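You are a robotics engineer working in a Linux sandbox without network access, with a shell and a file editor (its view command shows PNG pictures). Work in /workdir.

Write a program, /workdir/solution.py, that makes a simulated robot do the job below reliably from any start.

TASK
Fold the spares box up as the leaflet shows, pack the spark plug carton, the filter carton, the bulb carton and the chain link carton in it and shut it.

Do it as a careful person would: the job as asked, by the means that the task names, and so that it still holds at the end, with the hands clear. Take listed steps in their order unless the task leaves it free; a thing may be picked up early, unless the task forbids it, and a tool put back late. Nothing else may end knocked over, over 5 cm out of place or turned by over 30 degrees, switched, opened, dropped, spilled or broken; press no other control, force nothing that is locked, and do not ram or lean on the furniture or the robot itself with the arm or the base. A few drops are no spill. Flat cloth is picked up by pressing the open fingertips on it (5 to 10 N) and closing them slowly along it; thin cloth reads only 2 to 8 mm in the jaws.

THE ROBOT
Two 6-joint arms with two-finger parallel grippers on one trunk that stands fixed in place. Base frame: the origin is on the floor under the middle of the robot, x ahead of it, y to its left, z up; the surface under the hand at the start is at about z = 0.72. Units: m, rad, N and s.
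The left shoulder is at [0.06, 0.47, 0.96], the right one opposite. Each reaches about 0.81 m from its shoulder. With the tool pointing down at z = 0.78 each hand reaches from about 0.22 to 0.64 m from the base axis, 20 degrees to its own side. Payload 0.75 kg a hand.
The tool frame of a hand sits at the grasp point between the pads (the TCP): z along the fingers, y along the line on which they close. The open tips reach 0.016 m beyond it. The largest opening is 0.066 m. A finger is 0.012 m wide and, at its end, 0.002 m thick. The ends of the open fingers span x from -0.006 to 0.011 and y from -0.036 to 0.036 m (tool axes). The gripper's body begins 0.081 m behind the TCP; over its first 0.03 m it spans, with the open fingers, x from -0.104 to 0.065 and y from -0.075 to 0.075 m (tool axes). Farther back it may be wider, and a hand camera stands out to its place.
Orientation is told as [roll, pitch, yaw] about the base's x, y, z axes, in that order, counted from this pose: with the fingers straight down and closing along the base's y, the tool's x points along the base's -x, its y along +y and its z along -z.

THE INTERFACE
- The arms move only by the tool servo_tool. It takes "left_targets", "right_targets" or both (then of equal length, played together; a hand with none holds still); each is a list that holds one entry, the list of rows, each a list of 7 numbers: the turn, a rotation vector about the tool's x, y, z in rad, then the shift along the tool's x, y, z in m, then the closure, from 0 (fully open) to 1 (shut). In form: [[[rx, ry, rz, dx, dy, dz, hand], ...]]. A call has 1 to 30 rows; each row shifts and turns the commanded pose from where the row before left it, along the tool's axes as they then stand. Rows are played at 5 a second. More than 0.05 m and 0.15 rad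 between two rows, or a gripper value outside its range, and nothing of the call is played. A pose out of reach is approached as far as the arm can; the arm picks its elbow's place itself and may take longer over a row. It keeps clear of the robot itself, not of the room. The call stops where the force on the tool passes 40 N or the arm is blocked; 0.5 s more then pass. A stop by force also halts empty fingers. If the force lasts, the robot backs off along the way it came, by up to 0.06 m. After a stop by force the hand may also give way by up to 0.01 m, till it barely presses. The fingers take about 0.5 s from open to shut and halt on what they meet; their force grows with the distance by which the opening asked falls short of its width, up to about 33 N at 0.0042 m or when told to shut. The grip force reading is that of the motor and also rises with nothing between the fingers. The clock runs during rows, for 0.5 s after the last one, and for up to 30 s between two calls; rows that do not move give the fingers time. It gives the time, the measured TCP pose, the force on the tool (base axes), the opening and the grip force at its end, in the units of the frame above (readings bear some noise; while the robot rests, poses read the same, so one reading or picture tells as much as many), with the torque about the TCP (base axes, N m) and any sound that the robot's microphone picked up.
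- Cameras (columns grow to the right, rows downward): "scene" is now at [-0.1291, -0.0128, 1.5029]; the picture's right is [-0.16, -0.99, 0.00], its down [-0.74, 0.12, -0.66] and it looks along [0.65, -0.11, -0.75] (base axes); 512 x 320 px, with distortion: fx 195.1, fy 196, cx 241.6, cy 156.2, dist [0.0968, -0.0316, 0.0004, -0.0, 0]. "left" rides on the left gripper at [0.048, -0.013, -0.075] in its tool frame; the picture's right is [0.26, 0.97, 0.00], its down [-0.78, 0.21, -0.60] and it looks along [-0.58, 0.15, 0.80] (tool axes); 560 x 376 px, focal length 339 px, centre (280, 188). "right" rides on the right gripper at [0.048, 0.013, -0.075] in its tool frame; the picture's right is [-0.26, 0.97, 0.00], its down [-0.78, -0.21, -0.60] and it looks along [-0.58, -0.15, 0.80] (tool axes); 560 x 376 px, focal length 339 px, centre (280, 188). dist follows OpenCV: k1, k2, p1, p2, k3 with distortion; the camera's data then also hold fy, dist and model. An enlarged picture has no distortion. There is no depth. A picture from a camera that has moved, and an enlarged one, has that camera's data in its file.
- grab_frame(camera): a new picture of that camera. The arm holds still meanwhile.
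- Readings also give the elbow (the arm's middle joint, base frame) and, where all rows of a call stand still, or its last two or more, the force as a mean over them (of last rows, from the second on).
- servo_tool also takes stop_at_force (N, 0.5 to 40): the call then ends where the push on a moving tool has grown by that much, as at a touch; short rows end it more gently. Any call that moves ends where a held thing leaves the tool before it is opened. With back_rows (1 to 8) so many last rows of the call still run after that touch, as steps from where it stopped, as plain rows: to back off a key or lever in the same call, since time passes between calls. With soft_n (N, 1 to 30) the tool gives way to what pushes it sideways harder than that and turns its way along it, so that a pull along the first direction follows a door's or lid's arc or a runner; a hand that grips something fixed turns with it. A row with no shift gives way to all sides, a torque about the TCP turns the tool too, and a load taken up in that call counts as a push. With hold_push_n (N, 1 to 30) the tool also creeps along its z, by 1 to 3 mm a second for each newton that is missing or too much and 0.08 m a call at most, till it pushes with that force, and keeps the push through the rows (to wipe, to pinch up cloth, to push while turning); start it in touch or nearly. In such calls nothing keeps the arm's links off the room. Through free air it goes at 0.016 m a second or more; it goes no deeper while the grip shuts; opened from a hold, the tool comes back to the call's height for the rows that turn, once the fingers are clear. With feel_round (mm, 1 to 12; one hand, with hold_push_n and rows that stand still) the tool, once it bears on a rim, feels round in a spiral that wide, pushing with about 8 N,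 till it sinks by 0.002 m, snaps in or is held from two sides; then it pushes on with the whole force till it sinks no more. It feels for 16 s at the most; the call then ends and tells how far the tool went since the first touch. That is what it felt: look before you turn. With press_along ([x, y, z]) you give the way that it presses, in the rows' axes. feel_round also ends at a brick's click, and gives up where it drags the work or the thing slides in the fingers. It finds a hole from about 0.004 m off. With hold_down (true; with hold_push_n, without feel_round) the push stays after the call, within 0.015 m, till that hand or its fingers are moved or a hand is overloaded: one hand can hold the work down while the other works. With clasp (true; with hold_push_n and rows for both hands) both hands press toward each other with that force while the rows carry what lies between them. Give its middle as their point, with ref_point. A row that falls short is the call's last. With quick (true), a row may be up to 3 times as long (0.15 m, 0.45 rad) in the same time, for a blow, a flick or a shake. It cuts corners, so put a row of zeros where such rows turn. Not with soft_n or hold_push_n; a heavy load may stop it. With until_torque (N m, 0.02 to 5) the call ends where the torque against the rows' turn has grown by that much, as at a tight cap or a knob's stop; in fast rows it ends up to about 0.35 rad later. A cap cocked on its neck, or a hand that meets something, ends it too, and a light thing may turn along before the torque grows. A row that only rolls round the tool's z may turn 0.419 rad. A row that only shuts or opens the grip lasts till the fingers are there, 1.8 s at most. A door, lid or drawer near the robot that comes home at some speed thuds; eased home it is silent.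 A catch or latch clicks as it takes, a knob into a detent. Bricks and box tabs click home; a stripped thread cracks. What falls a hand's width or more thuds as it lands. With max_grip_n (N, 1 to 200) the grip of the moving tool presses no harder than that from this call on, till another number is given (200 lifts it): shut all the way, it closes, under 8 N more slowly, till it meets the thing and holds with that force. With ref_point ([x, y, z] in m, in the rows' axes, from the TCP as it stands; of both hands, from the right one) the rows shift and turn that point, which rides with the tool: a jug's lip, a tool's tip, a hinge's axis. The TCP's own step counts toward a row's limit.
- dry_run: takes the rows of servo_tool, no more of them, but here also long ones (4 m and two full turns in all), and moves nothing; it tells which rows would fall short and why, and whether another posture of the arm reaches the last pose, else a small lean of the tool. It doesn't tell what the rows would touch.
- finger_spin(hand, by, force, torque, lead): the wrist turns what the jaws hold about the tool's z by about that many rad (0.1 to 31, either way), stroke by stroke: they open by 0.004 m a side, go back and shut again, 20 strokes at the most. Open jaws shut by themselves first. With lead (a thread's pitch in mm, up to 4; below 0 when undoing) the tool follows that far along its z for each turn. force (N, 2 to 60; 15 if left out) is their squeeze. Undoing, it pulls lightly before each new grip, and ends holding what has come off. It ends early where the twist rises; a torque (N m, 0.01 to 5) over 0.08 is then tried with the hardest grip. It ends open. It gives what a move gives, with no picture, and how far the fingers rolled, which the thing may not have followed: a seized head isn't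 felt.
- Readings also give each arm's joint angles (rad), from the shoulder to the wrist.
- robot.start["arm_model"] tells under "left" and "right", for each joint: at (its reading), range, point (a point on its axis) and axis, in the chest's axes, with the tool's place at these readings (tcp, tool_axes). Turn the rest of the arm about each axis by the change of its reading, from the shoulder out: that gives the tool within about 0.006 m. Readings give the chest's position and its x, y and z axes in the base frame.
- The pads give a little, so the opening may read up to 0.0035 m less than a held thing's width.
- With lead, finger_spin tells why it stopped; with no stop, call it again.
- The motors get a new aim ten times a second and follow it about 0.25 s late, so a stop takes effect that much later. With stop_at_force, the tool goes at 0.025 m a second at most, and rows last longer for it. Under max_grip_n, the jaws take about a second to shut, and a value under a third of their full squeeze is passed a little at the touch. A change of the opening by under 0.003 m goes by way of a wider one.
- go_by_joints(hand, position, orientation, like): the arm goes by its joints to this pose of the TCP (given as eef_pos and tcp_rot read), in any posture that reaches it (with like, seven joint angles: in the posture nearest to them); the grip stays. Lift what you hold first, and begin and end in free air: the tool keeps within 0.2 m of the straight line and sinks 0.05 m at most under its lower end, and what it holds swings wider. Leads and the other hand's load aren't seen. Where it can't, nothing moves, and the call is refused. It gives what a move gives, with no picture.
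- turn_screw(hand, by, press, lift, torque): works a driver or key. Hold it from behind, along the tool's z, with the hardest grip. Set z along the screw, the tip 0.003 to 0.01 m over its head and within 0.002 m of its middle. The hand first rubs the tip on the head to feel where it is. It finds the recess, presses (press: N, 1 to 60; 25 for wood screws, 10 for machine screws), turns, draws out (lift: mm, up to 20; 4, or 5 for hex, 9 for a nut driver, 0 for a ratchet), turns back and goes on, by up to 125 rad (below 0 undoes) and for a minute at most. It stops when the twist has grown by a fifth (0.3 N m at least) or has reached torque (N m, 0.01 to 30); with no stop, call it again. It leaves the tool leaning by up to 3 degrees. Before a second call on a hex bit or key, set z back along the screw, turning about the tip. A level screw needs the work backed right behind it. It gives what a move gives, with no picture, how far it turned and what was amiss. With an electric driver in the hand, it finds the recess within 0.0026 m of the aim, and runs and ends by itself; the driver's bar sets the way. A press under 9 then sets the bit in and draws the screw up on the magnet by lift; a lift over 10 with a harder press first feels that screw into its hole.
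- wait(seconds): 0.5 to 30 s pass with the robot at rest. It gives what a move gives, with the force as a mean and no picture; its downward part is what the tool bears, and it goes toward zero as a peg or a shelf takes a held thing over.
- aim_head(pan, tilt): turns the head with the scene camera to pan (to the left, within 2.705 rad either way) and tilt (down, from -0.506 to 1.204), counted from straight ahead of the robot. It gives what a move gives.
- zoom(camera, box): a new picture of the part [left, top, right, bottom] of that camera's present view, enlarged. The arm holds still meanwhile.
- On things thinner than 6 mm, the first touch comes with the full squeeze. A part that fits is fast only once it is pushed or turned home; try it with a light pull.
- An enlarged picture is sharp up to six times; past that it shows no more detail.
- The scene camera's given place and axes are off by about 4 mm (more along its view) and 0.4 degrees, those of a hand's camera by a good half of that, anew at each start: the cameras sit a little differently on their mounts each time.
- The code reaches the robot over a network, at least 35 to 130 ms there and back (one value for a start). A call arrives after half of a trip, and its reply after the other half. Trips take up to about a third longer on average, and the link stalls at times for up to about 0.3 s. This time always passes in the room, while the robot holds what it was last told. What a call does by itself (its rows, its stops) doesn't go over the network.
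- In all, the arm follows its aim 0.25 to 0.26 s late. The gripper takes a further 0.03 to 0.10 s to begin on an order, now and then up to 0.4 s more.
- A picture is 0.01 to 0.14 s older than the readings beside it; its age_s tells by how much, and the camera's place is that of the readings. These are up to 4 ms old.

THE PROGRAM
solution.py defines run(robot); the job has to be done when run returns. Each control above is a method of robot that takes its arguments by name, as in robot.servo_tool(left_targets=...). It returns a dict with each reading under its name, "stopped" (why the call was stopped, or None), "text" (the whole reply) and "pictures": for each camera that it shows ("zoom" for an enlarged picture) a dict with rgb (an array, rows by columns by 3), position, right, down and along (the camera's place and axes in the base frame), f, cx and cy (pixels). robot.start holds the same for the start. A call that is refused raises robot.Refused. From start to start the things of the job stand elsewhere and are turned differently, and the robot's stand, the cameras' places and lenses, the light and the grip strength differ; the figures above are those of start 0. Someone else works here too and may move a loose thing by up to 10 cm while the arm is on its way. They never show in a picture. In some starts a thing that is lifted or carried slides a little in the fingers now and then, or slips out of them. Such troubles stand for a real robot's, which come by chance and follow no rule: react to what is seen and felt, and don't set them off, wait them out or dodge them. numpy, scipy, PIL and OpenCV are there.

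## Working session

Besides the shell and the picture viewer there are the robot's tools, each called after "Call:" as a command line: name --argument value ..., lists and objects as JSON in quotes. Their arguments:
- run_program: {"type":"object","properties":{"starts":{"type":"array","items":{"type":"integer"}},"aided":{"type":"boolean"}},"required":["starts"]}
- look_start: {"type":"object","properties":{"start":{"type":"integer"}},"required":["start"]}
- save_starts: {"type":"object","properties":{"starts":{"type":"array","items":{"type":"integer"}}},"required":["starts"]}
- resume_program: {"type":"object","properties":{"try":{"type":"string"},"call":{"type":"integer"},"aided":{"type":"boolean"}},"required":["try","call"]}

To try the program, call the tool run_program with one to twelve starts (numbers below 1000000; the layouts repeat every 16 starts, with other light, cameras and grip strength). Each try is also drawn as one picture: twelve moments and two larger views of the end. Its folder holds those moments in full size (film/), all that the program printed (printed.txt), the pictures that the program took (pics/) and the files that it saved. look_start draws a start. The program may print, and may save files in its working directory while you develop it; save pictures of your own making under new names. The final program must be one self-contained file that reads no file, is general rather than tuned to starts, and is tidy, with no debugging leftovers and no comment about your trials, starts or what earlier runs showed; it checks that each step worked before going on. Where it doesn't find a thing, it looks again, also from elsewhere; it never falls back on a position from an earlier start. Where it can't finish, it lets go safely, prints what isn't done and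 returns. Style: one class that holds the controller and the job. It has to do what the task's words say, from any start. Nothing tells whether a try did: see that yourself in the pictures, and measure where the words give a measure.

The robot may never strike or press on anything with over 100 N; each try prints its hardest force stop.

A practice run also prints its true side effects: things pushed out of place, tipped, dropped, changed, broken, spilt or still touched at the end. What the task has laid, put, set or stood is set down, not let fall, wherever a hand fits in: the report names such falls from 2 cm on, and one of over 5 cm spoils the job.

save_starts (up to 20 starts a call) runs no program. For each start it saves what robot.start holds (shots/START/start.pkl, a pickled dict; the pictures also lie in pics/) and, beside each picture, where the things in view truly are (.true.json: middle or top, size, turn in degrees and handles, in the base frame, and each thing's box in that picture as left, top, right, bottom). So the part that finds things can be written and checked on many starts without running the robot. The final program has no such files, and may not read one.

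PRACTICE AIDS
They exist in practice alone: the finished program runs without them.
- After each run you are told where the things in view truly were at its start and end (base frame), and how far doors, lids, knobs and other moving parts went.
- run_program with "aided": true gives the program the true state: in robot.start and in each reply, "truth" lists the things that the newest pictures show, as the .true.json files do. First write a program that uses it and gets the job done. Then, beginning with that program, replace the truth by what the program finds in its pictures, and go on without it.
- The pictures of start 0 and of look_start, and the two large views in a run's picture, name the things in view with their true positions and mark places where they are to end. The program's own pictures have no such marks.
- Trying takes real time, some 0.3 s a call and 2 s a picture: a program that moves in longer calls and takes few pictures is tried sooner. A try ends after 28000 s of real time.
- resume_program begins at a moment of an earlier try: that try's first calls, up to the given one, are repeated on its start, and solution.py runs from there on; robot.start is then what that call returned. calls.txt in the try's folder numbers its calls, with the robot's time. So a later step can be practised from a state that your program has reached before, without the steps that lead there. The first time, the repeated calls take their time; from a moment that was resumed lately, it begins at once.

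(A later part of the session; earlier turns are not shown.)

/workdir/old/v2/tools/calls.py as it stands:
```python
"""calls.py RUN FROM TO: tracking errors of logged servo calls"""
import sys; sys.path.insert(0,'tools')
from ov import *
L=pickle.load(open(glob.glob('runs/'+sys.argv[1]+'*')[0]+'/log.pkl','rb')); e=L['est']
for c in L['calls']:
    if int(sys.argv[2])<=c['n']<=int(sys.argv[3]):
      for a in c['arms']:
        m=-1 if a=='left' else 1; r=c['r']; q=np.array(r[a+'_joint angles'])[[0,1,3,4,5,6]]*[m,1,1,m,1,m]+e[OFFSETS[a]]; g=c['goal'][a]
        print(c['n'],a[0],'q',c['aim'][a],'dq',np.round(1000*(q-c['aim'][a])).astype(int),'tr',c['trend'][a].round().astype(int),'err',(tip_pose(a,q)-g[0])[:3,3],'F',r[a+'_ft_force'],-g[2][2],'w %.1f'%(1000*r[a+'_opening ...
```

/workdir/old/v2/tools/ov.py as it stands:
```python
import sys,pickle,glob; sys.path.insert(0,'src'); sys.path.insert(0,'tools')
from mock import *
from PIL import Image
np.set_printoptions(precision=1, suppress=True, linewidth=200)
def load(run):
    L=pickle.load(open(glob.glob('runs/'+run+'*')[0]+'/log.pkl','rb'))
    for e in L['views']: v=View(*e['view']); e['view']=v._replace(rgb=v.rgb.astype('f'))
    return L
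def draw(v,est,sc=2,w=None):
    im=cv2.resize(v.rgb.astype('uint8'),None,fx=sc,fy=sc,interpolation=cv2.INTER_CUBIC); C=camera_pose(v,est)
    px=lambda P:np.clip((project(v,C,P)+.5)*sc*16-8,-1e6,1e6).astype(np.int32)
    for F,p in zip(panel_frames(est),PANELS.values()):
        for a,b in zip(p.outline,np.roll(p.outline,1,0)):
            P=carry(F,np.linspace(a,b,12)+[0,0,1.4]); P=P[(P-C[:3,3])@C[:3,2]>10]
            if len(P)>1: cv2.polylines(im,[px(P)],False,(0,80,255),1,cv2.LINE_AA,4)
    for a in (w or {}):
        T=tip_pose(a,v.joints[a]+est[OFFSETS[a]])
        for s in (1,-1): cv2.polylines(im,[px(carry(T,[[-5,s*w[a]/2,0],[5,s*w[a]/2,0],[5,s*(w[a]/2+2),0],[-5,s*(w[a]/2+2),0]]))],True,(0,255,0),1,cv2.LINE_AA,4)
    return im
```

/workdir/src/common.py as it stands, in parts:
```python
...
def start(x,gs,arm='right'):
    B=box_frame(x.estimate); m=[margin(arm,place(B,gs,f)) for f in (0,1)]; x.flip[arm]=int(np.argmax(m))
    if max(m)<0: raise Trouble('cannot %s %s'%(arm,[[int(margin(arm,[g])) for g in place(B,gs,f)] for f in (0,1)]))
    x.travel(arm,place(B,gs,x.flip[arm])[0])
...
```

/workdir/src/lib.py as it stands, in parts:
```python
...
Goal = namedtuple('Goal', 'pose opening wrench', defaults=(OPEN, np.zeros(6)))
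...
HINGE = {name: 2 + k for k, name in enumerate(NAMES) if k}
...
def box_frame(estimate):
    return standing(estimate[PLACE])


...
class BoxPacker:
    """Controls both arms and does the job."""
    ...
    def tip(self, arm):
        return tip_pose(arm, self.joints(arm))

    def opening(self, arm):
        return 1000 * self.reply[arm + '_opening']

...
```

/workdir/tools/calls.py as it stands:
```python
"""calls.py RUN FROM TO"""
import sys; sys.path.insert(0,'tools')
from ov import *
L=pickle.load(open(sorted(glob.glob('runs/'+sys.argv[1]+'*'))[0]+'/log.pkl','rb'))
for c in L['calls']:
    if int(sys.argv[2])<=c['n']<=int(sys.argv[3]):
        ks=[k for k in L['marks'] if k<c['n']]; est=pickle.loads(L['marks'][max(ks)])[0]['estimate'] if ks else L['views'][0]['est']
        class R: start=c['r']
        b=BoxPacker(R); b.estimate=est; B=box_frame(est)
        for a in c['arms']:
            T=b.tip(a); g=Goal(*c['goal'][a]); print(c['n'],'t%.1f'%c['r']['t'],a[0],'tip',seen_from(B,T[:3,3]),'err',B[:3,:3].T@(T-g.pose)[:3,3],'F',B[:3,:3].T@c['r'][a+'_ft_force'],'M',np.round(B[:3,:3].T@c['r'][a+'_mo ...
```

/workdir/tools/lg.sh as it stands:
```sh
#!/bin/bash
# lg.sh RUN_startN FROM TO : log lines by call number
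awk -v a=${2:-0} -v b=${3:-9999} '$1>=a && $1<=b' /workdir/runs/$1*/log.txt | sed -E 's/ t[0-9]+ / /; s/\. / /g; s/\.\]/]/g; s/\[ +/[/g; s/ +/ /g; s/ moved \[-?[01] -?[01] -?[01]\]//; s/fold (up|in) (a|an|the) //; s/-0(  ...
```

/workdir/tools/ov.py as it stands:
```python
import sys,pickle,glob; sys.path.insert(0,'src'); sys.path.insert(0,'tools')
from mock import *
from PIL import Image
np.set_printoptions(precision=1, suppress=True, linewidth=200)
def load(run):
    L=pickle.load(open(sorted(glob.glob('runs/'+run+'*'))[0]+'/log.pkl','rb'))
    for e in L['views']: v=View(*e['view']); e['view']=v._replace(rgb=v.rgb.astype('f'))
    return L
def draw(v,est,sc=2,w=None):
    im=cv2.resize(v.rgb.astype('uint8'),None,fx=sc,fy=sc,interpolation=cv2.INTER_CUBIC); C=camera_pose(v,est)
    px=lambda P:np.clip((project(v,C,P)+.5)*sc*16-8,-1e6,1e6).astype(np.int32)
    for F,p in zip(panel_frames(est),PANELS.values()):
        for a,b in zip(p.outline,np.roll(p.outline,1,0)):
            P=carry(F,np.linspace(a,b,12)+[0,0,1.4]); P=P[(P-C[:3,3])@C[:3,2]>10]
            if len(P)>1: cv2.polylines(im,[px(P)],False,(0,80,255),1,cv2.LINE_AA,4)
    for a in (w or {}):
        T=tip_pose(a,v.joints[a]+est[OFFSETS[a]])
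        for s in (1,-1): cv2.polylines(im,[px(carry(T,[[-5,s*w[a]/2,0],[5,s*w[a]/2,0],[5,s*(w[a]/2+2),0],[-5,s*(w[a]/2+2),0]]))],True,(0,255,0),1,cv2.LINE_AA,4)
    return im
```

```bash
cd /workdir; cat > tools/rf.py <<'E'
"""rf.py RUNS : errors in each roll_front"""
import sys; sys.path.insert(0,'tools')
from ov import *
for d in sorted(sum([glob.glob('runs/'+a+'*') for a in sys.argv[1:]],[])):
    try: L=pickle.load(open(d+'/log.pkl','rb'))
    except Exception: continue
    C=[c for c in L['calls'] if c['tag']=='fold the inner wall over']
    i=0; first=True
    for i,c in enumerate(C):
        g=Goal(*c['goal']['right'])
        if i+4<len(C) and g.opening==0 and Goal(*C[i-1]['goal']['right']).opening==44:
            ks=[k for k in L['marks'] if k<c['n']]; est=pickle.loads(L['marks'][max(ks)])[0]['estimate']; tr=[l for l in L['looks'] if l['n']<c['n']][-1]['true']
            out='%s %d y%4.0f f%.0f/%.0f c%.0f/%.0f s%.0f,%.0f e%.0f,%.0f d%s'%(d[-2:],c['n'],est[2],est[3],tr[3],est[4]+est[5],tr[4]+tr[5],tr[HINGE['side',1]],tr[HINGE['side',-1]],tr[HINGE['front ear',1]],tr[HINGE['front ear',-1]],'%.0f'%(box_frame(est)[:2,1]@(tr[:2]-est[:2])))
            for k in range(5):
                class R: start=C[i+k]['r']
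                b=BoxPacker(R); b.estimate=est; B=box_frame(est); T=b.tip('right'); gg=Goal(*C[i+k]['goal']['right']); e=B[:3,:3].T@(T-gg.pose)[:3,3]; F=B[:3,:3].T@R.start['right_ft_force']
                out+=' |%3.0f%3.0f F%3.0f'%(e[1],e[2],F[2])+(' w%.0f'%b.opening('right') if k in(2,4) else '')
            print(out)
            if 'all' not in sys.argv: break
E
python3 tools/rf.py 060 061 062 063
```

```text
33 171 y 212 f48/48 c1/3 s82,74 e84,85 d-1 | -1 -0 F  2 | -1 -1 F 14 | -5  4 F 14 w44 |  3 -2 F -1 | -5  3 F  7 w11
35 166 y 235 f49/47 c-3/3 s82,80 e85,86 d-0 |  2 -2 F  3 |  0 -1 F 15 | -1  4 F 17 w43 |  5 -0 F -1 |  0  1 F  3 w10
37 188 y -33 f45/48 c6/3 s83,80 e82,86 d-1 | -1 -1 F  1 | -1 -3 F 18 | -2  0 F 19 w44 |  2 -2 F -1 | -1 -0 F  5 w9
38 164 y 217 f45/47 c5/3 s81,80 e86,82 d-1 |  2  0 F  2 | -0 -2 F 16 | -1  3 F 14 w43 |  6 -1 F  0 | -2  4 F  6 w10
42 183 y  32 f46/48 c6/3 s77,82 e82,85 d-1 |  1 -2 F  3 |  0 -3 F 14 |  0  1 F 12 w44 |  3 -5 F -2 | -3 -2 F  6 w9
44 180 y 232 f46/49 c7/3 s74,81 e86,85 d0 | -2 -2 F  3 |  1 -1 F 16 | -1  4 F  7 w44 |  2  1 F  0 | -1  4 F  6 w10
46 160 y   6 f51/49 c0/3 s82,79 e84,84 d-1 |  2  0 F  2 |  0 -2 F 16 |  0  3 F 19 w44 |  5 -2 F -2 |  1  2 F  8 w10
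35 203 y 227 f45/47 c4/3 s74,81 e85,84 d-2 |  0 -1 F  2 |  0 -1 F 17 | -3  3 F 16 w43 |  3 -1 F -0 | -7  1 F  5 w11
37 201 y -33 f47/47 c2/3 s82,77 e83,83 d-1 |  1  1 F  0 |  1 -2 F 15 |  0  3 F 19 w44 |  5 -0 F -1 |  2  1 F  4 w9
40 251 y   1 f51/48 c-4/3 s82,81 e83,85 d-1 |  1 -3 F  0 | -2 -3 F 16 | -0  2 F 20 w44 |  3 -2 F -0 |  0  0 F  3 w11
41 200 y -33 f49/46 c-2/3 s82,76 e86,82 d-1 | -0 -2 F  3 |  0 -2 F 17 | -0  3 F  9 w43 |  3 -1 F -1 |  1  1 F  3 w9
42 211 y  -8 f46/47 c5/3 s82,80 e83,84 d-2 | -2  1 F  3 | -1 -2 F 14 | -3  6 F  9 w44 | -0 -1 F -1 | -3  4 F  6 w10
44 274 y 228 f46/49 c7/2 s75,81 e84,83 d0 |  2  0 F  3 |  3 -1 F 17 |  1  2 F 10 w43 |  4 -4 F -1 |  1  1 F  6 w10
46 231 y -34 f49/47 c-3/2 s81,74 e87,81 d-2 | -1 -3 F  1 |  0 -3 F 18 | -1  2 F 11 w44 |  1 -2 F -0 | -0 -0 F  4 w9
48 162 y -37 f48/46 c-2/3 s81,74 e87,82 d-2 | -0  0 F -0 |  1 -1 F 15 | -1  4 F 12 w44 |  2  0 F -1 |  1  1 F  3 w9
50 155 y   0 f48/47 c1/3 s82,80 e85,87 d-1 |  1 -1 F  1 |  1 -2 F 15 |  0  3 F 21 w43 |  3 -1 F -0 | -0 -0 F  5 w11
51 159 y 229 f49/49 c-1/3 s81,79 e85,86 d-1 | -0 -2 F  2 | -2 -2 F 14 | -2  4 F 18 w44 |  3  0 F  0 | -4  3 F  7 w10
52 236 y -33 f48/47 c1/3 s82,76 e84,85 d-3 |  1 -1 F  1 |  2 -1 F 16 |  2  5 F  9 w44 |  4 -1 F  0 |  3  2 F  3 w10
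53 151 y   5 f51/47 c-3/3 s82,80 e83,86 d0 |  0 -4 F -0 | -3 -3 F 18 | -3  3 F 23 w42 |  3 -2 F -1 | -3 -1 F  6 w20
55 162 y  12 f48/48 c3/3 s81,77 e84,86 d0 |  2 -1 F  2 |  0 -2 F 15 | -0  3 F 19 w43 |  2 -2 F -1 | -1 -0 F  6 w9
57 151 y  -1 f47/46 c1/3 s81,74 e86,82 d-0 |  1 -1 F  2 |  1 -2 F 17 | -0  1 F 21 w44 |  2 -3 F -1 | -1 -1 F  7 w10
59 155 y -29 f46/46 c3/3 s81,76 e86,82 d-1 | -1 -2 F  2 | -1 -3 F 17 | -0  3 F  8 w44 |  2 -3 F -1 |  0  0 F  4 w9
61 150 y -25 f44/44 c2/3 s81,nan e83,88 d-1 |  0 -2 F  4 |  2 -3 F 19 |  1  2 F 12 w44 |  2 -3 F  0 |  1 -1 F  4 w9
62 166 y -38 f48/45 c-3/2 s81,72 e86,81 d-3 | -1 -2 F  1 |  1 -2 F 17 | -1  3 F 10 w44 |  1 -2 F -1 |  1  1 F  3 w9
63 160 y -39 f46/47 c3/3 s81,77 e82,81 d-3 |  1 -2 F  4 |  1 -2 F 14 |  1  3 F  9 w44 |  2 -0 F  1 |  3  2 F  4 w10
64 219 y -36 f46/44 c0/3 s81,74 e88,81 d-1 |  1 -2 F  4 |  1 -2 F 17 | -1  3 F 10 w44 |  4  1 F  1 | -1  1 F  1 w9
65 147 y 215 f49/49 c1/3 s76,82 e82,84 d-0 | -0  2 F  1 | -1  0 F 15 | -3  5 F 19 w44 |  2  0 F -2 | -4  3 F  9 w11
66 150 y  28 f49/49 c5/3 s71,82 e85,86 d-1 |  2  1 F  2 |  1 -1 F 16 | -2  3 F 15 w43 |  5 -3 F -2 | -1  4 F  8 w11
67 169 y 226 f51/49 c-4/3 s81,79 e84,86 d-1 | -0 -2 F  0 | -3 -1 F 18 | -3  5 F 18 w44 |  2 -2 F -1 | -1 -0 F  6 w10
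68 167 y -37 f47/48 c2/3 s81,73 e84,82 d-4 | -0 -3 F  3 |  0 -3 F 18 |  1  4 F 11 w44 | 10  4 F  8 |  5 40 F  5 w64
69 151 y   4 f52/49 c-2/3 s82,80 e83,86 d-1 | -0 -3 F  1 | -4 -0 F 18 | -2  0 F 10 w44 |  1 -2 F -1 | -2  1 F  8 w10
71 167 y   5 f48/48 c4/3 s82,80 e86,86 d-1 | -0 -0 F  4 |  1 -1 F 17 | -1  1 F 11 w44 |  1 -0 F -1 | -2  3 F  6 w10
72 149 y   2 f48/48 c3/3 s82,80 e82,87 d-1 |  1 -4 F  2 | -3 -3 F 17 | -2  3 F 25 w44 |  4 -3 F -1 |  1 -2 F  5 w10
73 194 y 219 f49/49 c0/3 s80,78 e88,81 d-2 | -3 -1 F  1 | -1 -2 F 16 | -5  3 F 19 w44 |  0 -3 F -1 | -4 -1 F  5 w9
74 156 y  39 f44/41 c-4/3 s82,82 e84,84 d-1 |  4 -2 F  0 |  0 -2 F 15 | -1  5 F 14 w48 |  4 -3 F -1 |  8  3 F 14 w4
75 165 y -11 f46/45 c3/3 s82,74 e87,82 d-1 | -0  0 F  2 |  1 -1 F 16 | -1  3 F 19 w44 |  2 -1 F  0 | -0  2 F  4 w11
```

```bash
cd /workdir; sh tools/lg.sh 063_start70 130 192 170; python3 tools/calls.py 063_start70 166 172;  python3 tools/calls.py 063_start70 180 186; cat tools/show.py tools/z.py tools/resume.py; ls runs/063_start70/pics | tail -22 | tr '\n' ' '
```

```text
135 ear [] [510 -345 133] moved [3 -4 -2] s-73 be-83 | q683 [-1 1 0] 
145 ear [] [506 -336 136] moved [-3 8 3] s+80 be+86 | q714 [0 1 0] 
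155 move [1.9] [526 -285 236] moved [2 -1 1] | q647 [0 2 0] 
165 raise the front wall [1.9] [531 -287 231] moved [5 -4 -5] fro46 | q630 [1 2 1] 
170 STOP row 23 (right hand): the arm was blocked; the com
172 FAILED move [1.9]
176 move [1.9] [355 -358 168] moved [-46 -65 47] s-82 | q237 [-2 4 -8] s--9 fe--11 be--8
179 move [] [355 -358 168] moved [2 -4 8] | q797 [2 3 0] w+22
184 STOP row 15 (right hand): the arm was blocked; the com
186 FAILED move [2.0]
190 move [2.0] [342 -365 169] moved [-41 -64 47] fro44 lid8 w+23 | q165 [110 219 -123] fro-7 s+-13 be+-12 fe-7
166 t505.5 r tip [-101.3   -0.5  112.1] err [-1.5 -0.5  2.6] F [12.4 -6.2  0.4] M [-0.5 -0.3 -0.7] w 40.3/40 g 0 
168 t508.2 r tip [-95.    0.6  24.7] err [-2.3  0.6  2.2] F [-11.1   4.7  -2.2] M [-0.7 -0.2 -0.8] w 40.3/40 g 0 
169 t509.8 r tip [-89.4   1.   21.5] err [-2.8  1.   1.1] F [-14.9   6.5   0.3] M [-0.  -1.1 -0.4] w 1.9/0 g 29 
170 t515.0 r tip [121.9 -15.7  44.3] err [-16.2 106.1  18.9] F [ 6.1 -0.5  1.5] M [0.9 0.6 8.1] w 21.4/0 g 29 stopped in row 23 (right hand): the arm was blocked; the com
171 t516.4 r tip [122.3 -17.9  44.4] err [ 0.3 -2.2 -2. ] F [ 0.4  0.5 -1.6] M [0.9 0.7 0.8] w 41.0/41 g 0 
172 t518.3 r tip [120.1 -19.6 150.4] err [-2.7 -2.1 -3.8] F [-0.1 -0.2 -4.3] M [ 0.6  0.5 -0.8] w 41.0/41 g 0 
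180 t559.5 r tip [-91.2   0.6 111.2] err [2.9 0.6 0.4] F [4.8 2.2 1.6] M [ 0.  -1.4 -0.1] w 39.8/40 g 0 
182 t561.9 r tip [-90.4   0.2  24.5] err [-0.3  0.2  1.4] F [-1.3 -1.   2.1] M [-0.2 -0.7  0.2] w 39.8/40 g 0 
183 t563.5 r tip [-87.3   0.4  22.2] err [-0.7  0.4  1.8] F [-2.8 -1.  10.3] M [ 2.8 -2.4  0.5] w 2.0/0 g 28 
184 t567.0 r tip [-72.    3.9  59.3] err [-119.3   71.2   18.9] F [2.  4.3 1.6] M [-1.   1.1  7.1] w 21.4/0 g 28 stopped in row 15 (right hand): the arm was blocked; the com
185 t568.5 r tip [-73.    2.8  61.1] err [-1.1 -1.2 -0.1] F [-0.8 -0.6 -1.2] M [ 0.7 -1.   0.6] w 41.0/41 g 0 
186 t570.3 r tip [-68.8   3.6 165.5] err [ 1.  -0.4 -3.6] F [ 0.4 -0.3 -3.5] M [-1.   0.3 -0.2] w 41.0/41 g 0 
"""show.py FROM TO [cols] [scale] [run] : montage of logged views with call numbers FROM..TO (or a comma list as FROM, TO=0)"""
import sys,pickle,glob; sys.path.insert(0,'src')
from lib import *
from PIL import Image
a=sys.argv[1:]+[None]*3; R=sorted(glob.glob('runs/'+a[4]+'*'))[0] if a[4] else sorted(glob.glob('runs/*'))[-1]; cols=int(a[2] or 3); sc=float(a[3] or .8)
L=pickle.load(open(R+'/log.pkl','rb'))['views']
pick=[int(k) for k in a[0].split(',')] if a[1]=='0' else range(int(a[0]),int(a[1])+1)
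W,H=int(512*sc),int(320*sc); out=[]
for e in L:
    if e['n'] in pick:
        im=cv2.resize(e['view'][1],(W,H),interpolation=cv2.INTER_AREA if sc<1 else cv2.INTER_CUBIC); t='%d %s'%(e['n'],e['tag'])
        cv2.putText(im,t,(3,14),0,.5,(0,0,0),3); cv2.putText(im,t,(3,14),0,.5,(255,255,0),1); out.append(im)
out+=[0*out[0]]*(-len(out)%cols)
Image.fromarray(np.vstack([np.hstack(out[i:i+cols]) for i in range(0,len(out),cols)])).save('tmp/m.png'); print(R)
import sys; sys.path.insert(0,'tools')
from ov import *
out=[]
for a in sys.argv[1:]:
    r,ns=a.split(':'); L=load(r)
    for e in L['views']:
        if str(e['n']) in ns.split(','):
            v=e['view']; c=project(v,camera_pose(v,e['est']),carry(box_frame(e['est']),[0,-30,60])); M=np.float32([[2,0,260-2*c[0]],[0,2,220-2*c[1]]])
            im=cv2.warpAffine(v.rgb.astype('uint8'),M,(520,440),flags=cv2.INTER_CUBIC); cv2.putText(im,r+' %d'%e['n'],(3,14),0,.5,(255,255,0),1); out.append(im)
out+=[0*out[0]]*(-len(out)%3)
Image.fromarray(np.vstack([np.hstack(out[i:i+3]) for i in range(0,len(out),3)])).save('tmp/m.png')
import sys,glob,pickle,base64
S=None
if sys.argv[1]!='none':
    M=pickle.load(open(sorted(glob.glob('runs/'+sys.argv[1]+'*'))[0]+'/log.pkl','rb'))['marks']; S=base64.b64encode(M[int(sys.argv[2])]).decode()
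open('src/state.py','w').write('STATE=%r\n'%S)
217_zoom.json 217_zoom.png 218_right.json 218_right.png 221_zoom.json 221_zoom.png 229_zoom.json 229_zoom.png 230_right.json 230_right.png 233_zoom.json 233_zoom.png 234_right.json 234_right.png 237_zoom.json 237_zoom.png 238_right.json 238_right.png 241_zoom.json 241_zoom.png 242_right.json 242_right.png 
```

```bash
cd /workdir; python3 tools/show.py 164,175,178,189,193,196 0 3 0.9 063_start70
```

```text
runs/063_start70
```

View /workdir/tmp/m.png

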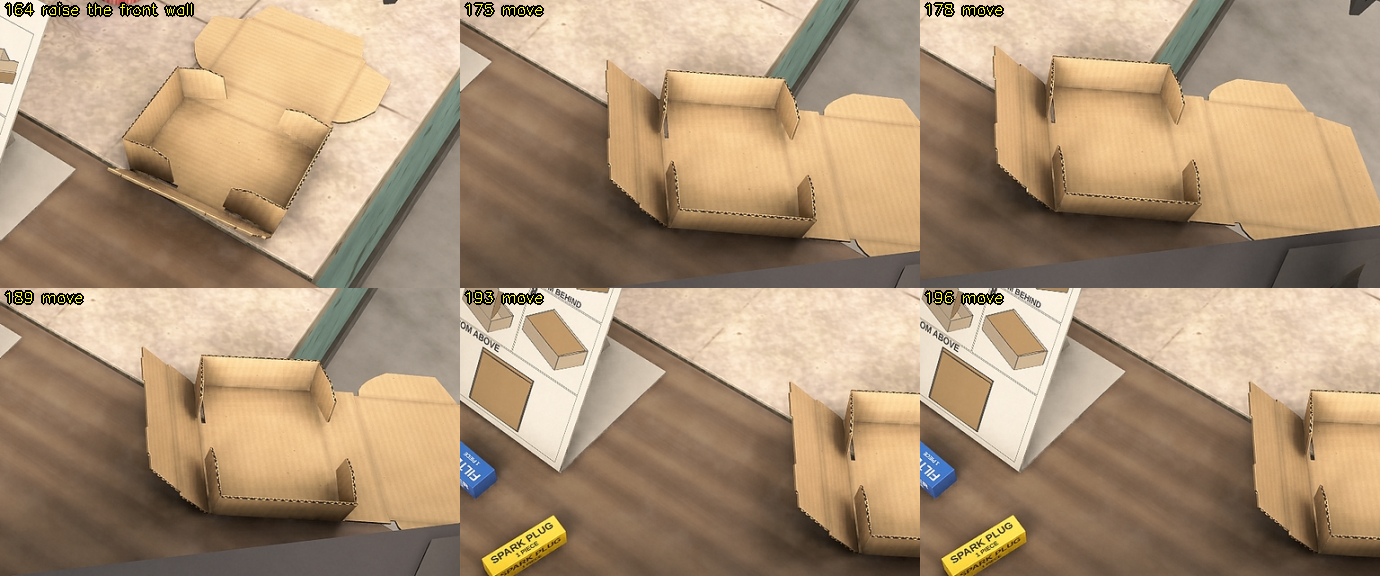

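View /workdir/runs/063_start70/film.png

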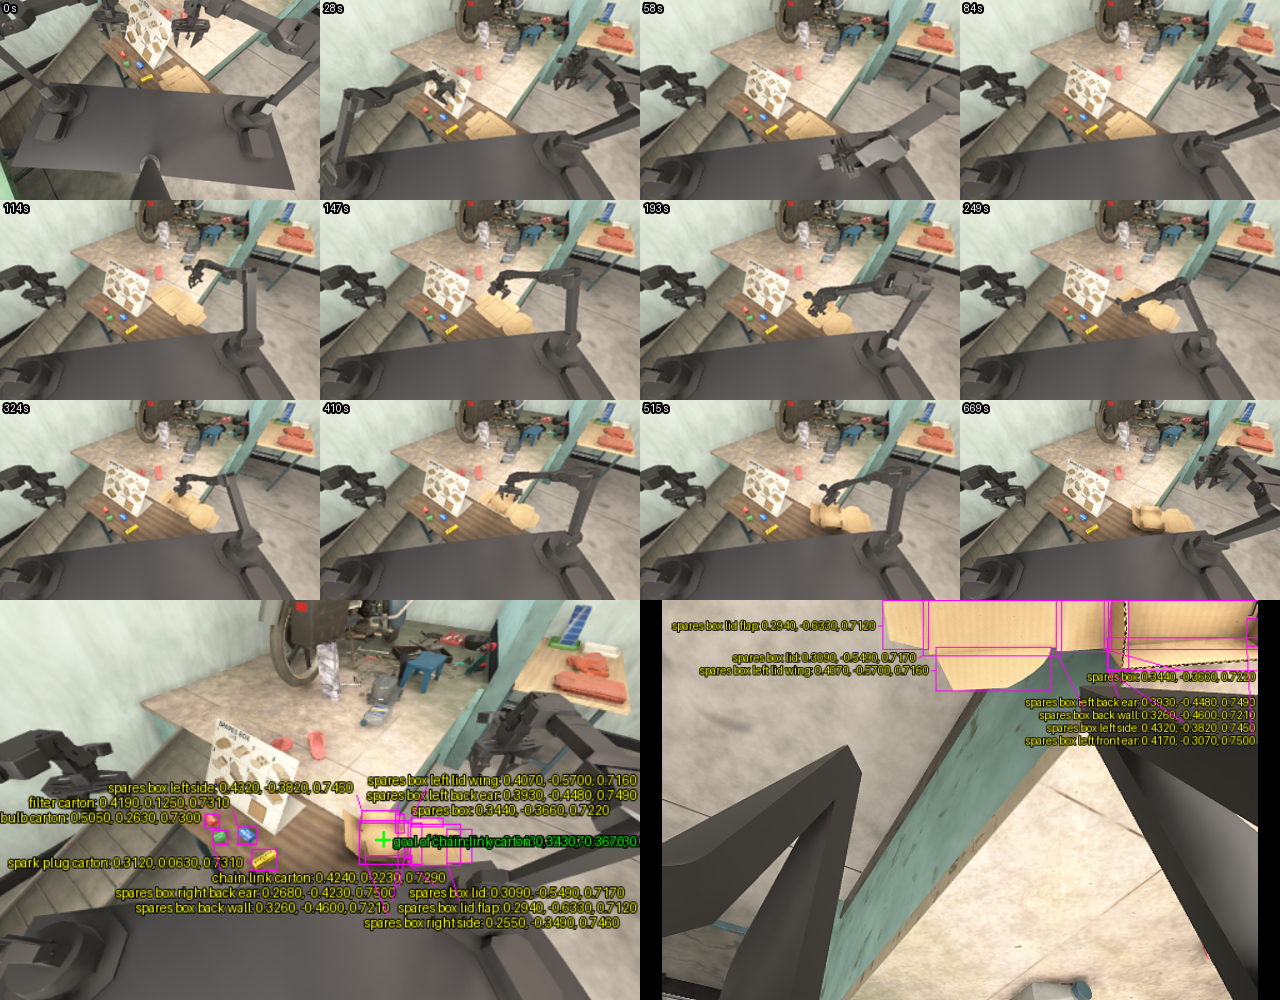

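```bash
cd /workdir; cat src/c_vision.py
```

```text
    # ---- Seeing ----

    def view(self, camera, picture):
        axes = np.stack([picture['right'], picture['down'], picture['along']], 1)
        place = pose(1000 * np.array(picture['position']), Rotation.from_matrix(axes).as_matrix())
        if camera != 'scene':
            place = np.linalg.inv(self.read_tcp(camera)) @ place
        return View(camera, np.asarray(picture['rgb'], np.float32), picture['f'],
                    np.array([picture['cx'], picture['cy']]) - 0.5,
                    {arm: self.read_joints(arm) for arm in ARMS}, place)

    def hand_view(self, arm):
        return self.view(arm, self.robot.grab_frame(camera=arm)['pictures'][arm])

    def scene_view(self, point, width):
        """An enlarged scene picture round a point, about `width` mm across."""
        scene, size = self.scene, np.array(self.scene['rgb'].shape[1::-1])
        ray = np.asarray(point) / 1000 - scene['position']
        flat = np.array([ray @ scene['right'], ray @ scene['down']]) / (ray @ scene['along'])
        flat *= 1 + scene['dist'][0] * (flat @ flat) + scene['dist'][1] * (flat @ flat) ** 2
        half = size / 2 * min(1.0, width * scene['f'] / (1000 * (ray @ scene['along']) * size[0]))
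        middle = np.clip(flat * [scene['f'], scene['fy']] + [scene['cx'], scene['cy']], half, size - half)
        box = np.r_[middle - half, middle + half].tolist()
        return self.view('scene', self.robot.zoom(camera='scene', box=box)['pictures']['zoom'])

    def top_view(self, view, low, high, height, cell):
        """The picture laid on a level plane; rows run along x and columns along y."""
        x, y = np.meshgrid(np.arange(low[0], high[0], cell), np.arange(low[1], high[1], cell), indexing='ij')
        points = np.stack([x, y, np.full_like(x, BENCH_Z + height)], -1)
        return sample(view.rgb, project(view, camera_pose(view, self.estimate), points))

    def match_blank(self, view, middle, reach, yaws):
        """Best match of the flat blank's outline near a place: its score and x, y, yaw."""
        cell, radius = 3.0, 104
        low = np.asarray(middle) - reach - radius * cell
        top = cv2.GaussianBlur(self.top_view(view, low, 2 * np.asarray(middle) - low, CARD, cell), (3, 3), 0.7)
        gx, gy = (np.nan_to_num(np.gradient(np.log(top + 20), axis=k)) for k in (0, 1))
        energy = (gx * gx + gy * gy).sum(2) + 0.01
        field = np.dstack([(gx * gx - gy * gy).sum(2) / energy, (2 * gx * gy).sum(2) / energy])
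        field = cv2.GaussianBlur(field.astype(np.float32), (0, 0), 0.8)
        cut = MARK_BEYOND < 0
        best = (-1.0, None)
        for yaw in yaws:
            cells = np.round(MARK_POINT[cut] @ about([0, 0, 1], yaw).T / cell).astype(int) + radius
            twice = 2 * (bearing(MARK_NORMAL[cut].T) + yaw)
            template = np.zeros((2 * radius + 1, 2 * radius + 1, 2), np.float32)
            template[cells[:, 0], cells[:, 1]] = np.stack([cos(twice), sin(twice)], 1)
            scores = cv2.matchTemplate(field, template, cv2.TM_CCORR) / cut.sum()
            if scores.max() > best[0]:
                best = scores.max(), np.r_[low + cell * (np.array(np.unravel_index(scores.argmax(), scores.shape))
                                                         + radius), yaw]
        return best

    def seen_marks(self, view, estimate):
        """The edge marks that a view should show: their numbers, blank places, pixels and pixel normals."""
        frames, camera = panel_frames(estimate), camera_pose(view, estimate)
        eyes = np.einsum('nji,nj->ni', frames[:, :3, :3], camera[:3, 3] - frames[:, :3, 3])
        facing = np.sign(eyes[:, 2] - CARD / 2)
        bent = np.einsum('ni,ni->n', frames[MARK_OWNER, :3, 2], frames[MARK_BEYOND, :3, 2]) < 0.8
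        numbers = np.flatnonzero((MARK_BEYOND < 0) | bent)
        owners = MARK_OWNER[numbers]
        local = MARK_POINT[numbers] + np.outer(facing[owners], [0, 0, CARD / 2])
        points = on_panels(frames, owners, local)
        rays = unit(eyes[owners] - local)
        seen = (np.abs(rays[:, 2]) > 0.1) | ((rays * MARK_NORMAL[numbers]).sum(1) > 0)
        for k, panel in enumerate(PANELS.values()):
            there = (points - frames[k, :3, 3]) @ frames[k, :3, :3]
            behind = np.flatnonzero(seen & (facing[k] * (there[:, 2] - CARD / 2) < 0) & (MARK_BEYOND[numbers] != k))
            ray = eyes[k] - there[behind]
            seen[behind] = ~within(panel.outline, there[behind] + ray * (CARD / 2 - there[behind, 2:]) / ray[:, 2:])
        pixels = project(view, camera, points)
        seen &= ((pixels > 4) & (pixels < np.array(view.rgb.shape[1::-1]) - 5)).all(1)
        numbers, owners, local, pixels = numbers[seen], owners[seen], local[seen], pixels[seen]
        along, out = (project(view, camera, on_panels(frames, owners, local + way)) - pixels
                      for way in (np.cross(MARK_NORMAL[numbers], [0, 0, 1]), MARK_NORMAL[numbers]))
        normals = unit(along[:, ::-1] * [1, -1] + 1e-9)
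        return numbers, local, pixels, normals * np.sign((normals * out).sum(1))[:, None]

    def find_edges(self, view, estimate, reach):
        """Look for an edge up to `reach` pixels either side of each mark."""
        numbers, local, pixels, normals = self.seen_marks(view, estimate)
        if not len(numbers):
            return numbers, local, pixels, normals
        offsets = np.arange(-reach - 1.5, reach + 1.6, 0.5)
        profile = np.log(sample(view.rgb, pixels[:, None] + offsets[:, None] * normals[:, None]) + 60)
        change = profile[:, 2:] - profile[:, :-2]
        inside = np.isfinite(change).all((1, 2))
        change = np.nan_to_num(change)
        away = (change[..., 0] < 0) | (change[..., 2] > 2 * change[..., 0])
        strength = np.linalg.norm(change, axis=2) * away
        rows, peak = np.arange(len(numbers)), 1 + strength[:, 1:-1].argmax(1)
        before, top, after = (strength[rows, peak + k] for k in (-1, 0, 1))
        shift = offsets[peak + 1] + np.clip((before - after) / np.minimum(4 * (before - 2 * top + after), -1e-6), -0.5, 0.5)
        good = inside & (top > 0.06)
        return numbers[good], local[good], (pixels + shift[:, None] * normals)[good], normals[good]

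    @staticmethod
    def misfit(views, edges, estimate):
        frames = panel_frames(estimate)
        return np.concatenate([
            ((project(view, camera_pose(view, estimate), on_panels(frames, MARK_OWNER[numbers], local)) - pixels)
             * normals).sum(1) for view, (numbers, local, pixels, normals) in zip(views, edges)])

    def adjust(self, views, edges, estimate, prior, spread, scale):
        """Robust least squares on the entries of the estimate that have a spread."""
        free = np.flatnonzero(spread)
        estimate = estimate.copy()
        for _ in range(2):
            misfit = self.misfit(views, edges, estimate)
            slopes = np.stack([(self.misfit(views, edges, estimate + np.eye(ESTIMATE_SIZE)[k] * spread[k] * 1e-3)
                                - misfit) / 1e-3 for k in free], 1)
            off, step = (estimate - prior)[free] / spread[free], np.zeros(len(free))
            for _ in range(6):
                weighted = slopes.T * (0.4 / max(scale, 1) ** 2 / (1 + ((misfit + slopes @ step) / scale) ** 2))
                step = -np.linalg.solve(weighted @ slopes + np.eye(len(free)), weighted @ misfit + off)
            estimate[free] += step * spread[free]
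        return estimate

    def fit(self, views, prior, spread, reaches=(8, 5, 3, 2)):
        estimate = prior
        for reach in reaches:
            edges = [self.find_edges(view, estimate, reach) for view in views]
            estimate = self.adjust(views, edges, estimate, prior, spread, reach / 4)
        return estimate, edges

    def blank_edges(self, view):
        """The flat blank's edges in a view whose camera may be far from where it is thought to be."""
        guess, spread = self.estimate.copy(), np.zeros(ESTIMATE_SIZE)
        guess[PLACE] = self.match_blank(view, guess[:2], 36, guess[2] + np.arange(-8, 8.1, 1))[1]
        spread[MOUNT[view.camera]] = [0.05] * 3 + [10] * 3
        return self.fit([view], guess, spread, (12, 8, 5, 3, 2))[1][0]

    def find_blank(self):
        """Find the flat blank with the scene camera, which turns to look round if need be."""
        for pan in (-0.12, -0.45, 0.2):
            self.reply = self.robot.aim_head(pan=pan, tilt=0.82)
            self.scene = self.robot.grab_frame(camera='scene')['pictures']['scene']
            middle = turn_z(pan) @ [410, -130, BENCH_Z]
            score, place = self.match_blank(self.scene_view(middle, 900), middle[:2], 230, np.arange(0, 360, 2.0))
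            if score > 0.2:
                self.estimate = np.r_[place, self.estimate[3:]]
                return
        raise Trouble('the flat box is not to be seen')

    def calibrate(self, views):
        """Work out joint offsets, camera mounts and colour casts from views of the flat blank; False if they disagree."""
        prior, spread = np.zeros(ESTIMATE_SIZE), np.zeros(ESTIMATE_SIZE)
        prior[PLACE], spread[PLACE] = self.estimate[PLACE], [30, 30, 5]
        spread[MOUNT['scene']] = [0.007] * 3 + [4, 4, 8]
        for arm in ARMS:
            spread[OFFSETS[arm]] = [0.005, 0.005, 0.007, 0.03, 0.03, 0.04]
            spread[MOUNT[arm]] = [0.004] * 3 + [2.2] * 3
        estimate, edges = prior, [self.blank_edges(view) for view in views]
        for scale in (20, 4, 1, 0.5):
            estimate = self.adjust(views, edges, estimate, prior, spread, scale)
        for reach in (5, 3):
            edges = [self.find_edges(view, estimate, reach) for view in views]
            estimate = self.adjust(views, edges, estimate, prior, spread, reach / 5)
        self.misfits = [np.median(np.abs(np.r_[self.misfit([view], [found], estimate), 9])) for view, found in zip(views, edges)]
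        if np.percentile(self.misfits, 75) > 1.2:
            return False
        self.estimate = estimate
        for camera in MOUNT:
            card = np.vstack([view.rgb[self.silhouette(view, estimate) > 0] for view in views if view.camera == camera])
            card = card[card[:, 0] > np.maximum(1.15 * card[:, 2], 0.6 * card[:, 0].max())]
            card = card[card[:, 0] <= max(250, np.percentile(card[:, 0], 5))]
            self.balance[camera] = CARD_COLOUR / np.median(card / card[:, :1], 0)
        return True

    @staticmethod
    def edge_fields(view):
        """For each pixel, finely and coarsely: cos and sin of twice its edge's angle, and its contrast; zero on the robot."""
        rgb = cv2.GaussianBlur(view.rgb, (0, 0), P['pre'])
        gy, gx = np.gradient(np.log(rgb + 30), axis=(0, 1))
        energy = (gx * gx + gy * gy).sum(2)
        total = energy + max(P['floor'] ** 2, P['noise'] * np.median(energy))
        robot = (rgb[..., 0] < 0.42 * np.percentile(rgb[..., 0], 90)) & (rgb[..., 0] < 1.25 * rgb[..., 2] + 4)
        clear = 1 - cv2.dilate(cv2.erode(robot.astype(np.float32), np.ones((4, 4))), np.ones((10, 10)))
        field = np.dstack([(gx * gx - gy * gy).sum(2), (2 * gx * gy).sum(2), P['iso'] * energy - P['base'] * total])
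        return [cv2.GaussianBlur((field * (clear / total)[..., None]).astype(np.float32), (0, 0), blur) for blur in (P['fine'], P['coarse'])]

    def agreement(self, view, field, estimate, step=1):
        """A function that tells how well the box, folded as estimated, fits a view at each of some places."""
        numbers = self.seen_marks(view, estimate)[0][::step]
        frame, camera = box_frame(estimate), camera_pose(view, estimate)
        points, ends = (on_panels(panel_frames(estimate), MARK_OWNER[numbers],
                                  MARK_POINT[numbers] + np.cross(MARK_NORMAL[numbers], [0, 0, k])) for k in (0, 1))
        x, y = (project(view, camera, ends) - project(view, camera, points)).T * seen_from(camera, points)[:, 2] / view.f
        length = np.hypot(x, y) + 1e-6
        weights = np.stack([y * y - x * x, -2 * x * y, length ** 2], 1) / (length * (1 + (MARK_BEYOND[numbers] >= 0)))[:, None]

        def at(places):
            if not len(points):
                return np.zeros(len(places))
            pixels = project(view, camera, carry(standing(places), seen_from(frame, points)))
            return step * (np.nan_to_num(sample(field, pixels)) * weights).sum((1, 2))

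        return at

    def scorer(self, sights, estimate, coarse=False):
        """A function that tells how well the box fits some views, each with its edge fields, at each of some places."""
        fits = [self.agreement(view, fields[coarse], estimate, 4 if coarse else 1) for view, fields in sights]
        return lambda places: sum(fit(places) for fit in fits)

    def located(self, sights, estimate, far=False):
        """The estimate with the box at the place that fits best."""
        if far:
            place, _ = search(self.scorer(sights, estimate, True), estimate[PLACE], [110, 110, 27], [22, 22, 9], 1)
            estimate = np.r_[place, estimate[3:]]
        return np.r_[search(self.scorer(sights, estimate), estimate[PLACE], [5, 5, 3], 4, 2)[0], estimate[3:]]

    @staticmethod
    def silhouette(view, estimate):
        mask, camera = np.zeros(view.rgb.shape[:2], np.uint8), camera_pose(view, estimate)
        for frame, panel in zip(panel_frames(estimate), PANELS.values()):
            cv2.fillPoly(mask, [np.int32(8 * project(view, camera, carry(frame, panel.outline)))], 1, shift=3)
        return mask

    def card_likeness(self, view, estimate):
        """For each pixel, from -1 to 1, how much more common its colour is on the box than round it."""
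        red, green, blue = np.moveaxis(np.log(cv2.GaussianBlur(view.rgb, (0, 0), 1.5) + 4), 2, 0)
        bins = np.ravel_multi_index(np.int32([(red - 2.5) * 7, (red - green) * 40, (green - blue) * 25]), (24, 24, 24), 'clip')
        on_box = self.silhouette(view, estimate) > 0
        on, off = (gaussian_filter(np.bincount(bins[part], minlength=24 ** 3).reshape(24, 24, 24) / (part.sum() + 1), 0.6).ravel()
                   for part in (on_box, ~on_box))
        return np.float32((on - off) / (on + off + 1e-4))[bins]

    def measure(self, views, other, doubtful):
        """Find the box's place and folds, starting from the estimate or another. Doubtful folds may have any angle."""
        sights, guesses = [(view, self.edge_fields(view)) for view in views], np.unique([self.estimate, other], axis=0)
        fixed = SHUT_FRONT if self.front_is_shut() and 'front' not in doubtful else {}
        groups = [group for group in FOLD_GROUPS if group[0] not in fixed
                  and (group[0] in doubtful or guesses[:, HINGE[group[0]]].any())]

        def fit(estimate, coarse=False):
            return self.scorer(sights, estimate, coarse)(estimate[None, PLACE])[0]

        def score(estimate, coarse=False):
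            covered = sum(card.ravel() @ self.silhouette(view, estimate).ravel() for view, card in zip(views, cards))
            return fit(estimate, coarse) + P['area'] * covered - P['pull'] * np.minimum(np.abs(estimate - guesses).min(0), 30)[3:].sum()

        def refolded(estimate, group, steps, coarse=False):
            ways = np.array([FOLDS[name] for name in group])
            trials = estimate + grid(*[steps] * len(group)) @ ways
            angles = trials[:, ways.any(0)]
            return sorted([estimate, *trials[((angles > -3) & (angles < 115)).all(1)]], key=lambda trial: -score(trial, coarse))

        best = max((self.located(sights, guess, True) for guess in guesses), key=fit)
        cards = [self.card_likeness(view, best) for view in views]
        for group in groups:
            if group[0] in doubtful:
                starts = [best] + refolded(best, group, np.arange(-240, 240, 4 * len(group)), True)[:5]
                best = self.located(sights, max((refolded(start, group, np.arange(-4, 5, 2))[0] for start in starts), key=score))
        for steps in (np.arange(-12, 13, 3), np.arange(-2, 3)):
            for group in groups:
                best = refolded(best, group, steps)[0]
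            best = self.located(sights, best)
        self.estimate = best
        if self.front_is_shut():
            self.estimate = folded(best, SHUT_FRONT)
        return fit(best)

    def box_view(self, focus=None):
        """A scene picture of the box, shifted toward a point in its frame."""
        points = self.box_points()
        middle = (points.min(0) + points.max(0)) / 2
        return self.scene_view(carry(box_frame(self.estimate), middle if focus is None else (middle + focus) / 2), 520)

    def box_stays(self):
        """Whether the scene camera still shows the box where it was."""
        view = self.box_view()
        sights = [(view, self.edge_fields(view))]
        places = np.array([self.estimate[PLACE], self.located(sights, self.estimate, True)[PLACE]])
        here, there = self.scorer(sights, self.estimate)(places)
        return np.linalg.norm(places[1] - places[0]) < 6 or there < max(1.5 * here, 100)

    def find_rectangle(self, view, image, frame, size, guess, spans):
        """Where a rectangle that stands in `frame` on the bench is brightest against its surroundings."""
        rings = np.array([[*(np.array(size) / 2 + out) * side, 0] for out in (-24, -12, -3, 3, 12, 24)
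                          for t in np.linspace(-1, 1, 15) for side in ((t, 1), (t, -1), (1, t), (-1, t))])
        weights, camera = np.repeat([2.0, -2], len(rings) // 2) / len(rings), camera_pose(view, self.estimate)

        def contrast(places):
            return np.nan_to_num(sample(image, project(view, camera, carry(standing(places) @ frame, rings)))) @ weights

        return search(contrast, np.array(guess), spans, 11)

    def find_room(self):
        """Find the bench, the leaflet on it, and where the pale table that is level with it begins."""
        view = self.scene_view([520, -30, BENCH_Z + 40], 1500)
        rgb = cv2.GaussianBlur(view.rgb, (0, 0), 0.8) + 8
        warmth = np.clip(np.log(rgb[..., 0] / rgb[..., 2]), 0.1, 0.5)
        light = rgb[..., 2] / np.percentile(rgb[..., 2], 97)
        place, _ = self.find_rectangle(view, warmth, np.eye(4), BENCH, [460, -80, 45], [200, 200, 25])
        self.bench = standing(place)
        length, depth, height = LEAFLET
        face = pose([0, depth / 4, height / 2], about([1, 0, 0], bearing([-depth / 2, height])))
        place, contrast = self.find_rectangle(view, np.clip(light, 0.4, 0.85) - warmth, face, (length, np.hypot(depth / 2, height)),
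                                              [*carry(self.bench, [280, -90, 0])[:2], place[2]], [140, 140, 20])
        self.leaflet = standing(place)
        along = np.arange(-60, -BENCH[0] / 2, -5)
        strip = carry(self.bench, grid(along, np.arange(-330, -229, 20), [0])).reshape(len(along), -1, 3)
        red = np.nan_to_num(np.median(sample(rgb[..., 0], project(view, camera_pose(view, self.estimate), strip)), 1))
        self.table_from = along[np.argmax(red < 0.75 * np.median(red[:20]))] + 10
        return contrast

    def carton_outline(self, view, name, area, size):
        """Pixels on the hull of a carton's colour within an area; None if there is too little of it."""
        rgb = np.float32(cv2.GaussianBlur(view.rgb, (0, 0), 0.7) * self.balance[view.camera] / 255)
        hue, saturation, value = cv2.split(cv2.cvtColor(rgb, cv2.COLOR_RGB2HSV))
        camera, (low, high) = camera_pose(view, self.estimate), CARTONS[name][1]
        palest = np.full(hue.shape, 0.2)
        if low < 60 < high:  # yellow must be told from the card, which is paler or browner
            box = project(view, camera, carry(box_frame(self.estimate), 1.1 * self.box_points()))
            cv2.fillConvexPoly(palest, cv2.convexHull(box.astype(np.int32)), 0.42)
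            palest = np.maximum(palest, (64 - hue) / 40)
        rays = np.dstack([(np.dstack(np.indices(hue.shape)[::-1]) - view.centre) / view.f, np.ones_like(hue)])
        depth = (BENCH_Z + 22 - camera[2, 3]) / np.minimum(rays @ camera[2, :3], -0.05)
        there = (np.abs(seen_from(area, carry(camera, depth[..., None] * rays))[..., :2]) < np.array(size) / 2).all(2)
        mask = ((hue - low) % 360 < high - low) & (saturation > palest) & (saturation * value > 0.15) & there
        patch = largest_patch(cv2.morphologyEx(mask.astype(np.uint8), cv2.MORPH_CLOSE, np.ones((9, 9))))
        if ((depth[patch] / view.f) ** 2).sum() > 200:
            return cv2.convexHull(np.argwhere(patch)[:, ::-1].copy())[:, 0]

    def fit_carton(self, name, views, area, size, bases=(0,)):
        """The carton, on one of its sides and at one of some heights, that best explains its outlines in views."""
        ways = np.stack([cos(np.arange(0, 360, 10)), sin(np.arange(0, 360, 10))])
        seen = [(view, camera_pose(view, self.estimate), outline) for view in views
                for outline in [self.carton_outline(view, name, area, size)] if outline is not None]
        if not seen:
            return None

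        def match(stance, base, places):
            points, total = carry(standing(places), corners(stance) + [0, 0, base]), 0
            for view, camera, outline in seen:
                over = (outline @ ways).max(0) + 0.3 - (project(view, camera, points) @ ways).max(1)
                over *= seen_from(camera, points[0, 0])[2] / view.f
                total -= np.where(over > 0, over, np.log1p(np.abs(over))).mean(1) / len(seen)
            return total

        view, camera, outline = seen[0]
        ray = camera[:3, :3] @ [*((outline.min(0) + outline.max(0)) / 2 - view.centre) / view.f, 1]
        fits = []
        for order, doubt in (((0, 1, 2), 0), ((0, 2, 1), 0.35), ((1, 2, 0), 0.5)):
            for base in bases:
                stance = np.array(CARTONS[name][0], float)[list(order)]
                guess = np.r_[(camera[:3, 3] + ray * (BENCH_Z + base + stance[2] / 2 - camera[2, 3]) / ray[2])[:2], 0]
                place, score = search(partial(match, stance, base), guess, [18, 18, 90], 6, 4)
                fits.append((score - doubt - base / 20, Carton(standing(place) @ shifted(0, 0, base), stance)))
        return max(fits, key=lambda fit: fit[0])[1]
```

```bash
cd /workdir; sh tools/lg.sh 063_start65 256 340 150; python3 tools/calls.py 063_start65 328 334; python3 tools/show.py 261,267,325,328,334,338 0 3 0.9 063_start65
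```

```text
256 raise the back wall [8.3] [386 -193 549] bac39 | q779 [0 1 0] 
256 folded, clicks 2
260 pack [] [386 -193 549] | q819 [0 0 1] 
267 SLIDE spark plug [-17.7 423.5] [29 -37 0] 1.0
271 spark plug [] [386 -193 549] | q813 [-1 1 1] 
274 spark plug err [-1.6 -0.6 0 ] 0 [85 24 22] in box [-14.6 -130.7 0 ]
277 filter err [-5.1 5.3 0 ] 0 [60 32 22] in box [-105.6 -247.7 0 ]
291 filter [34.4] [392 -192 549] moved [7 0 -1] | q786 [-1 1 1] 
294 filter err [-1.8 -0.1 -0.2] 1 [60 32 22] in box [-45.1 -6.2 2.8]
305 move [2.0] [352 -51 576] moved [8 -1 -1] | q696 [-1 1 0] 
309 move [] [352 -51 576] | q693 [-2 1 0] 
311 spark plug err [16 6.3 0 ] 15 [85 24 22] in box [-118.5 1.3 0 ]
313 chain link err [-5.5 5.9 0 ] -1 [40 30 18] in box [-396.1 -84.6 0 ]
327 chain link [38.9] [353 -53 576] moved [3 -3 0] | q673 [-2 1 1] 
330 chain link err [-0.4 1 -0.2] 1 [40 30 18] in box [5.2 -19.5 2.8]
334 SLIDE spark plug [57.2 42.1] [59 45 0] -12.0
339 spark plug [] [402 12 561] moved [51 64 -16] | q62 [64 28 30] be+-11 w+-7 w--13
328 t1043.9 r tip [291.2 403.2 305.5] err [-5.2 -1.7  4. ] F [-4.2  5.1  2.5] M [-1.   0.1  0.6] w 65.7/66 g 0 
329 t1045.0 r tip [328.3 407.9 303.7] err [-5.2 -1.4  3.7] F [-2.9  4.6  2. ] M [-0.6 -0.6  1.2] w 65.7/66 g 0 
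331 t1051.8 l tip [-81.5  -6.7  91.5] err [-1.1  0.7  0.3] F [ 0.5 -7.7  2.3] M [-0.6  0.2 -1.3] w 15.8/16 g 0 
332 t1057.8 l tip [-170.7   -8.2   86.8] err [-0.3 -1.7 -4.4] F [-0.3  1.8 -3.8] M [0.7 0.4 0.5] w 15.8/16 g 0 
333 t1061.8 l tip [-254.9 -372.6  281.9] err [-0.1  2.   1.9] F [-0.7  4.6  0.9] M [1.1 0.1 0.6] w 65.8/66 g 0 
runs/063_start65
```

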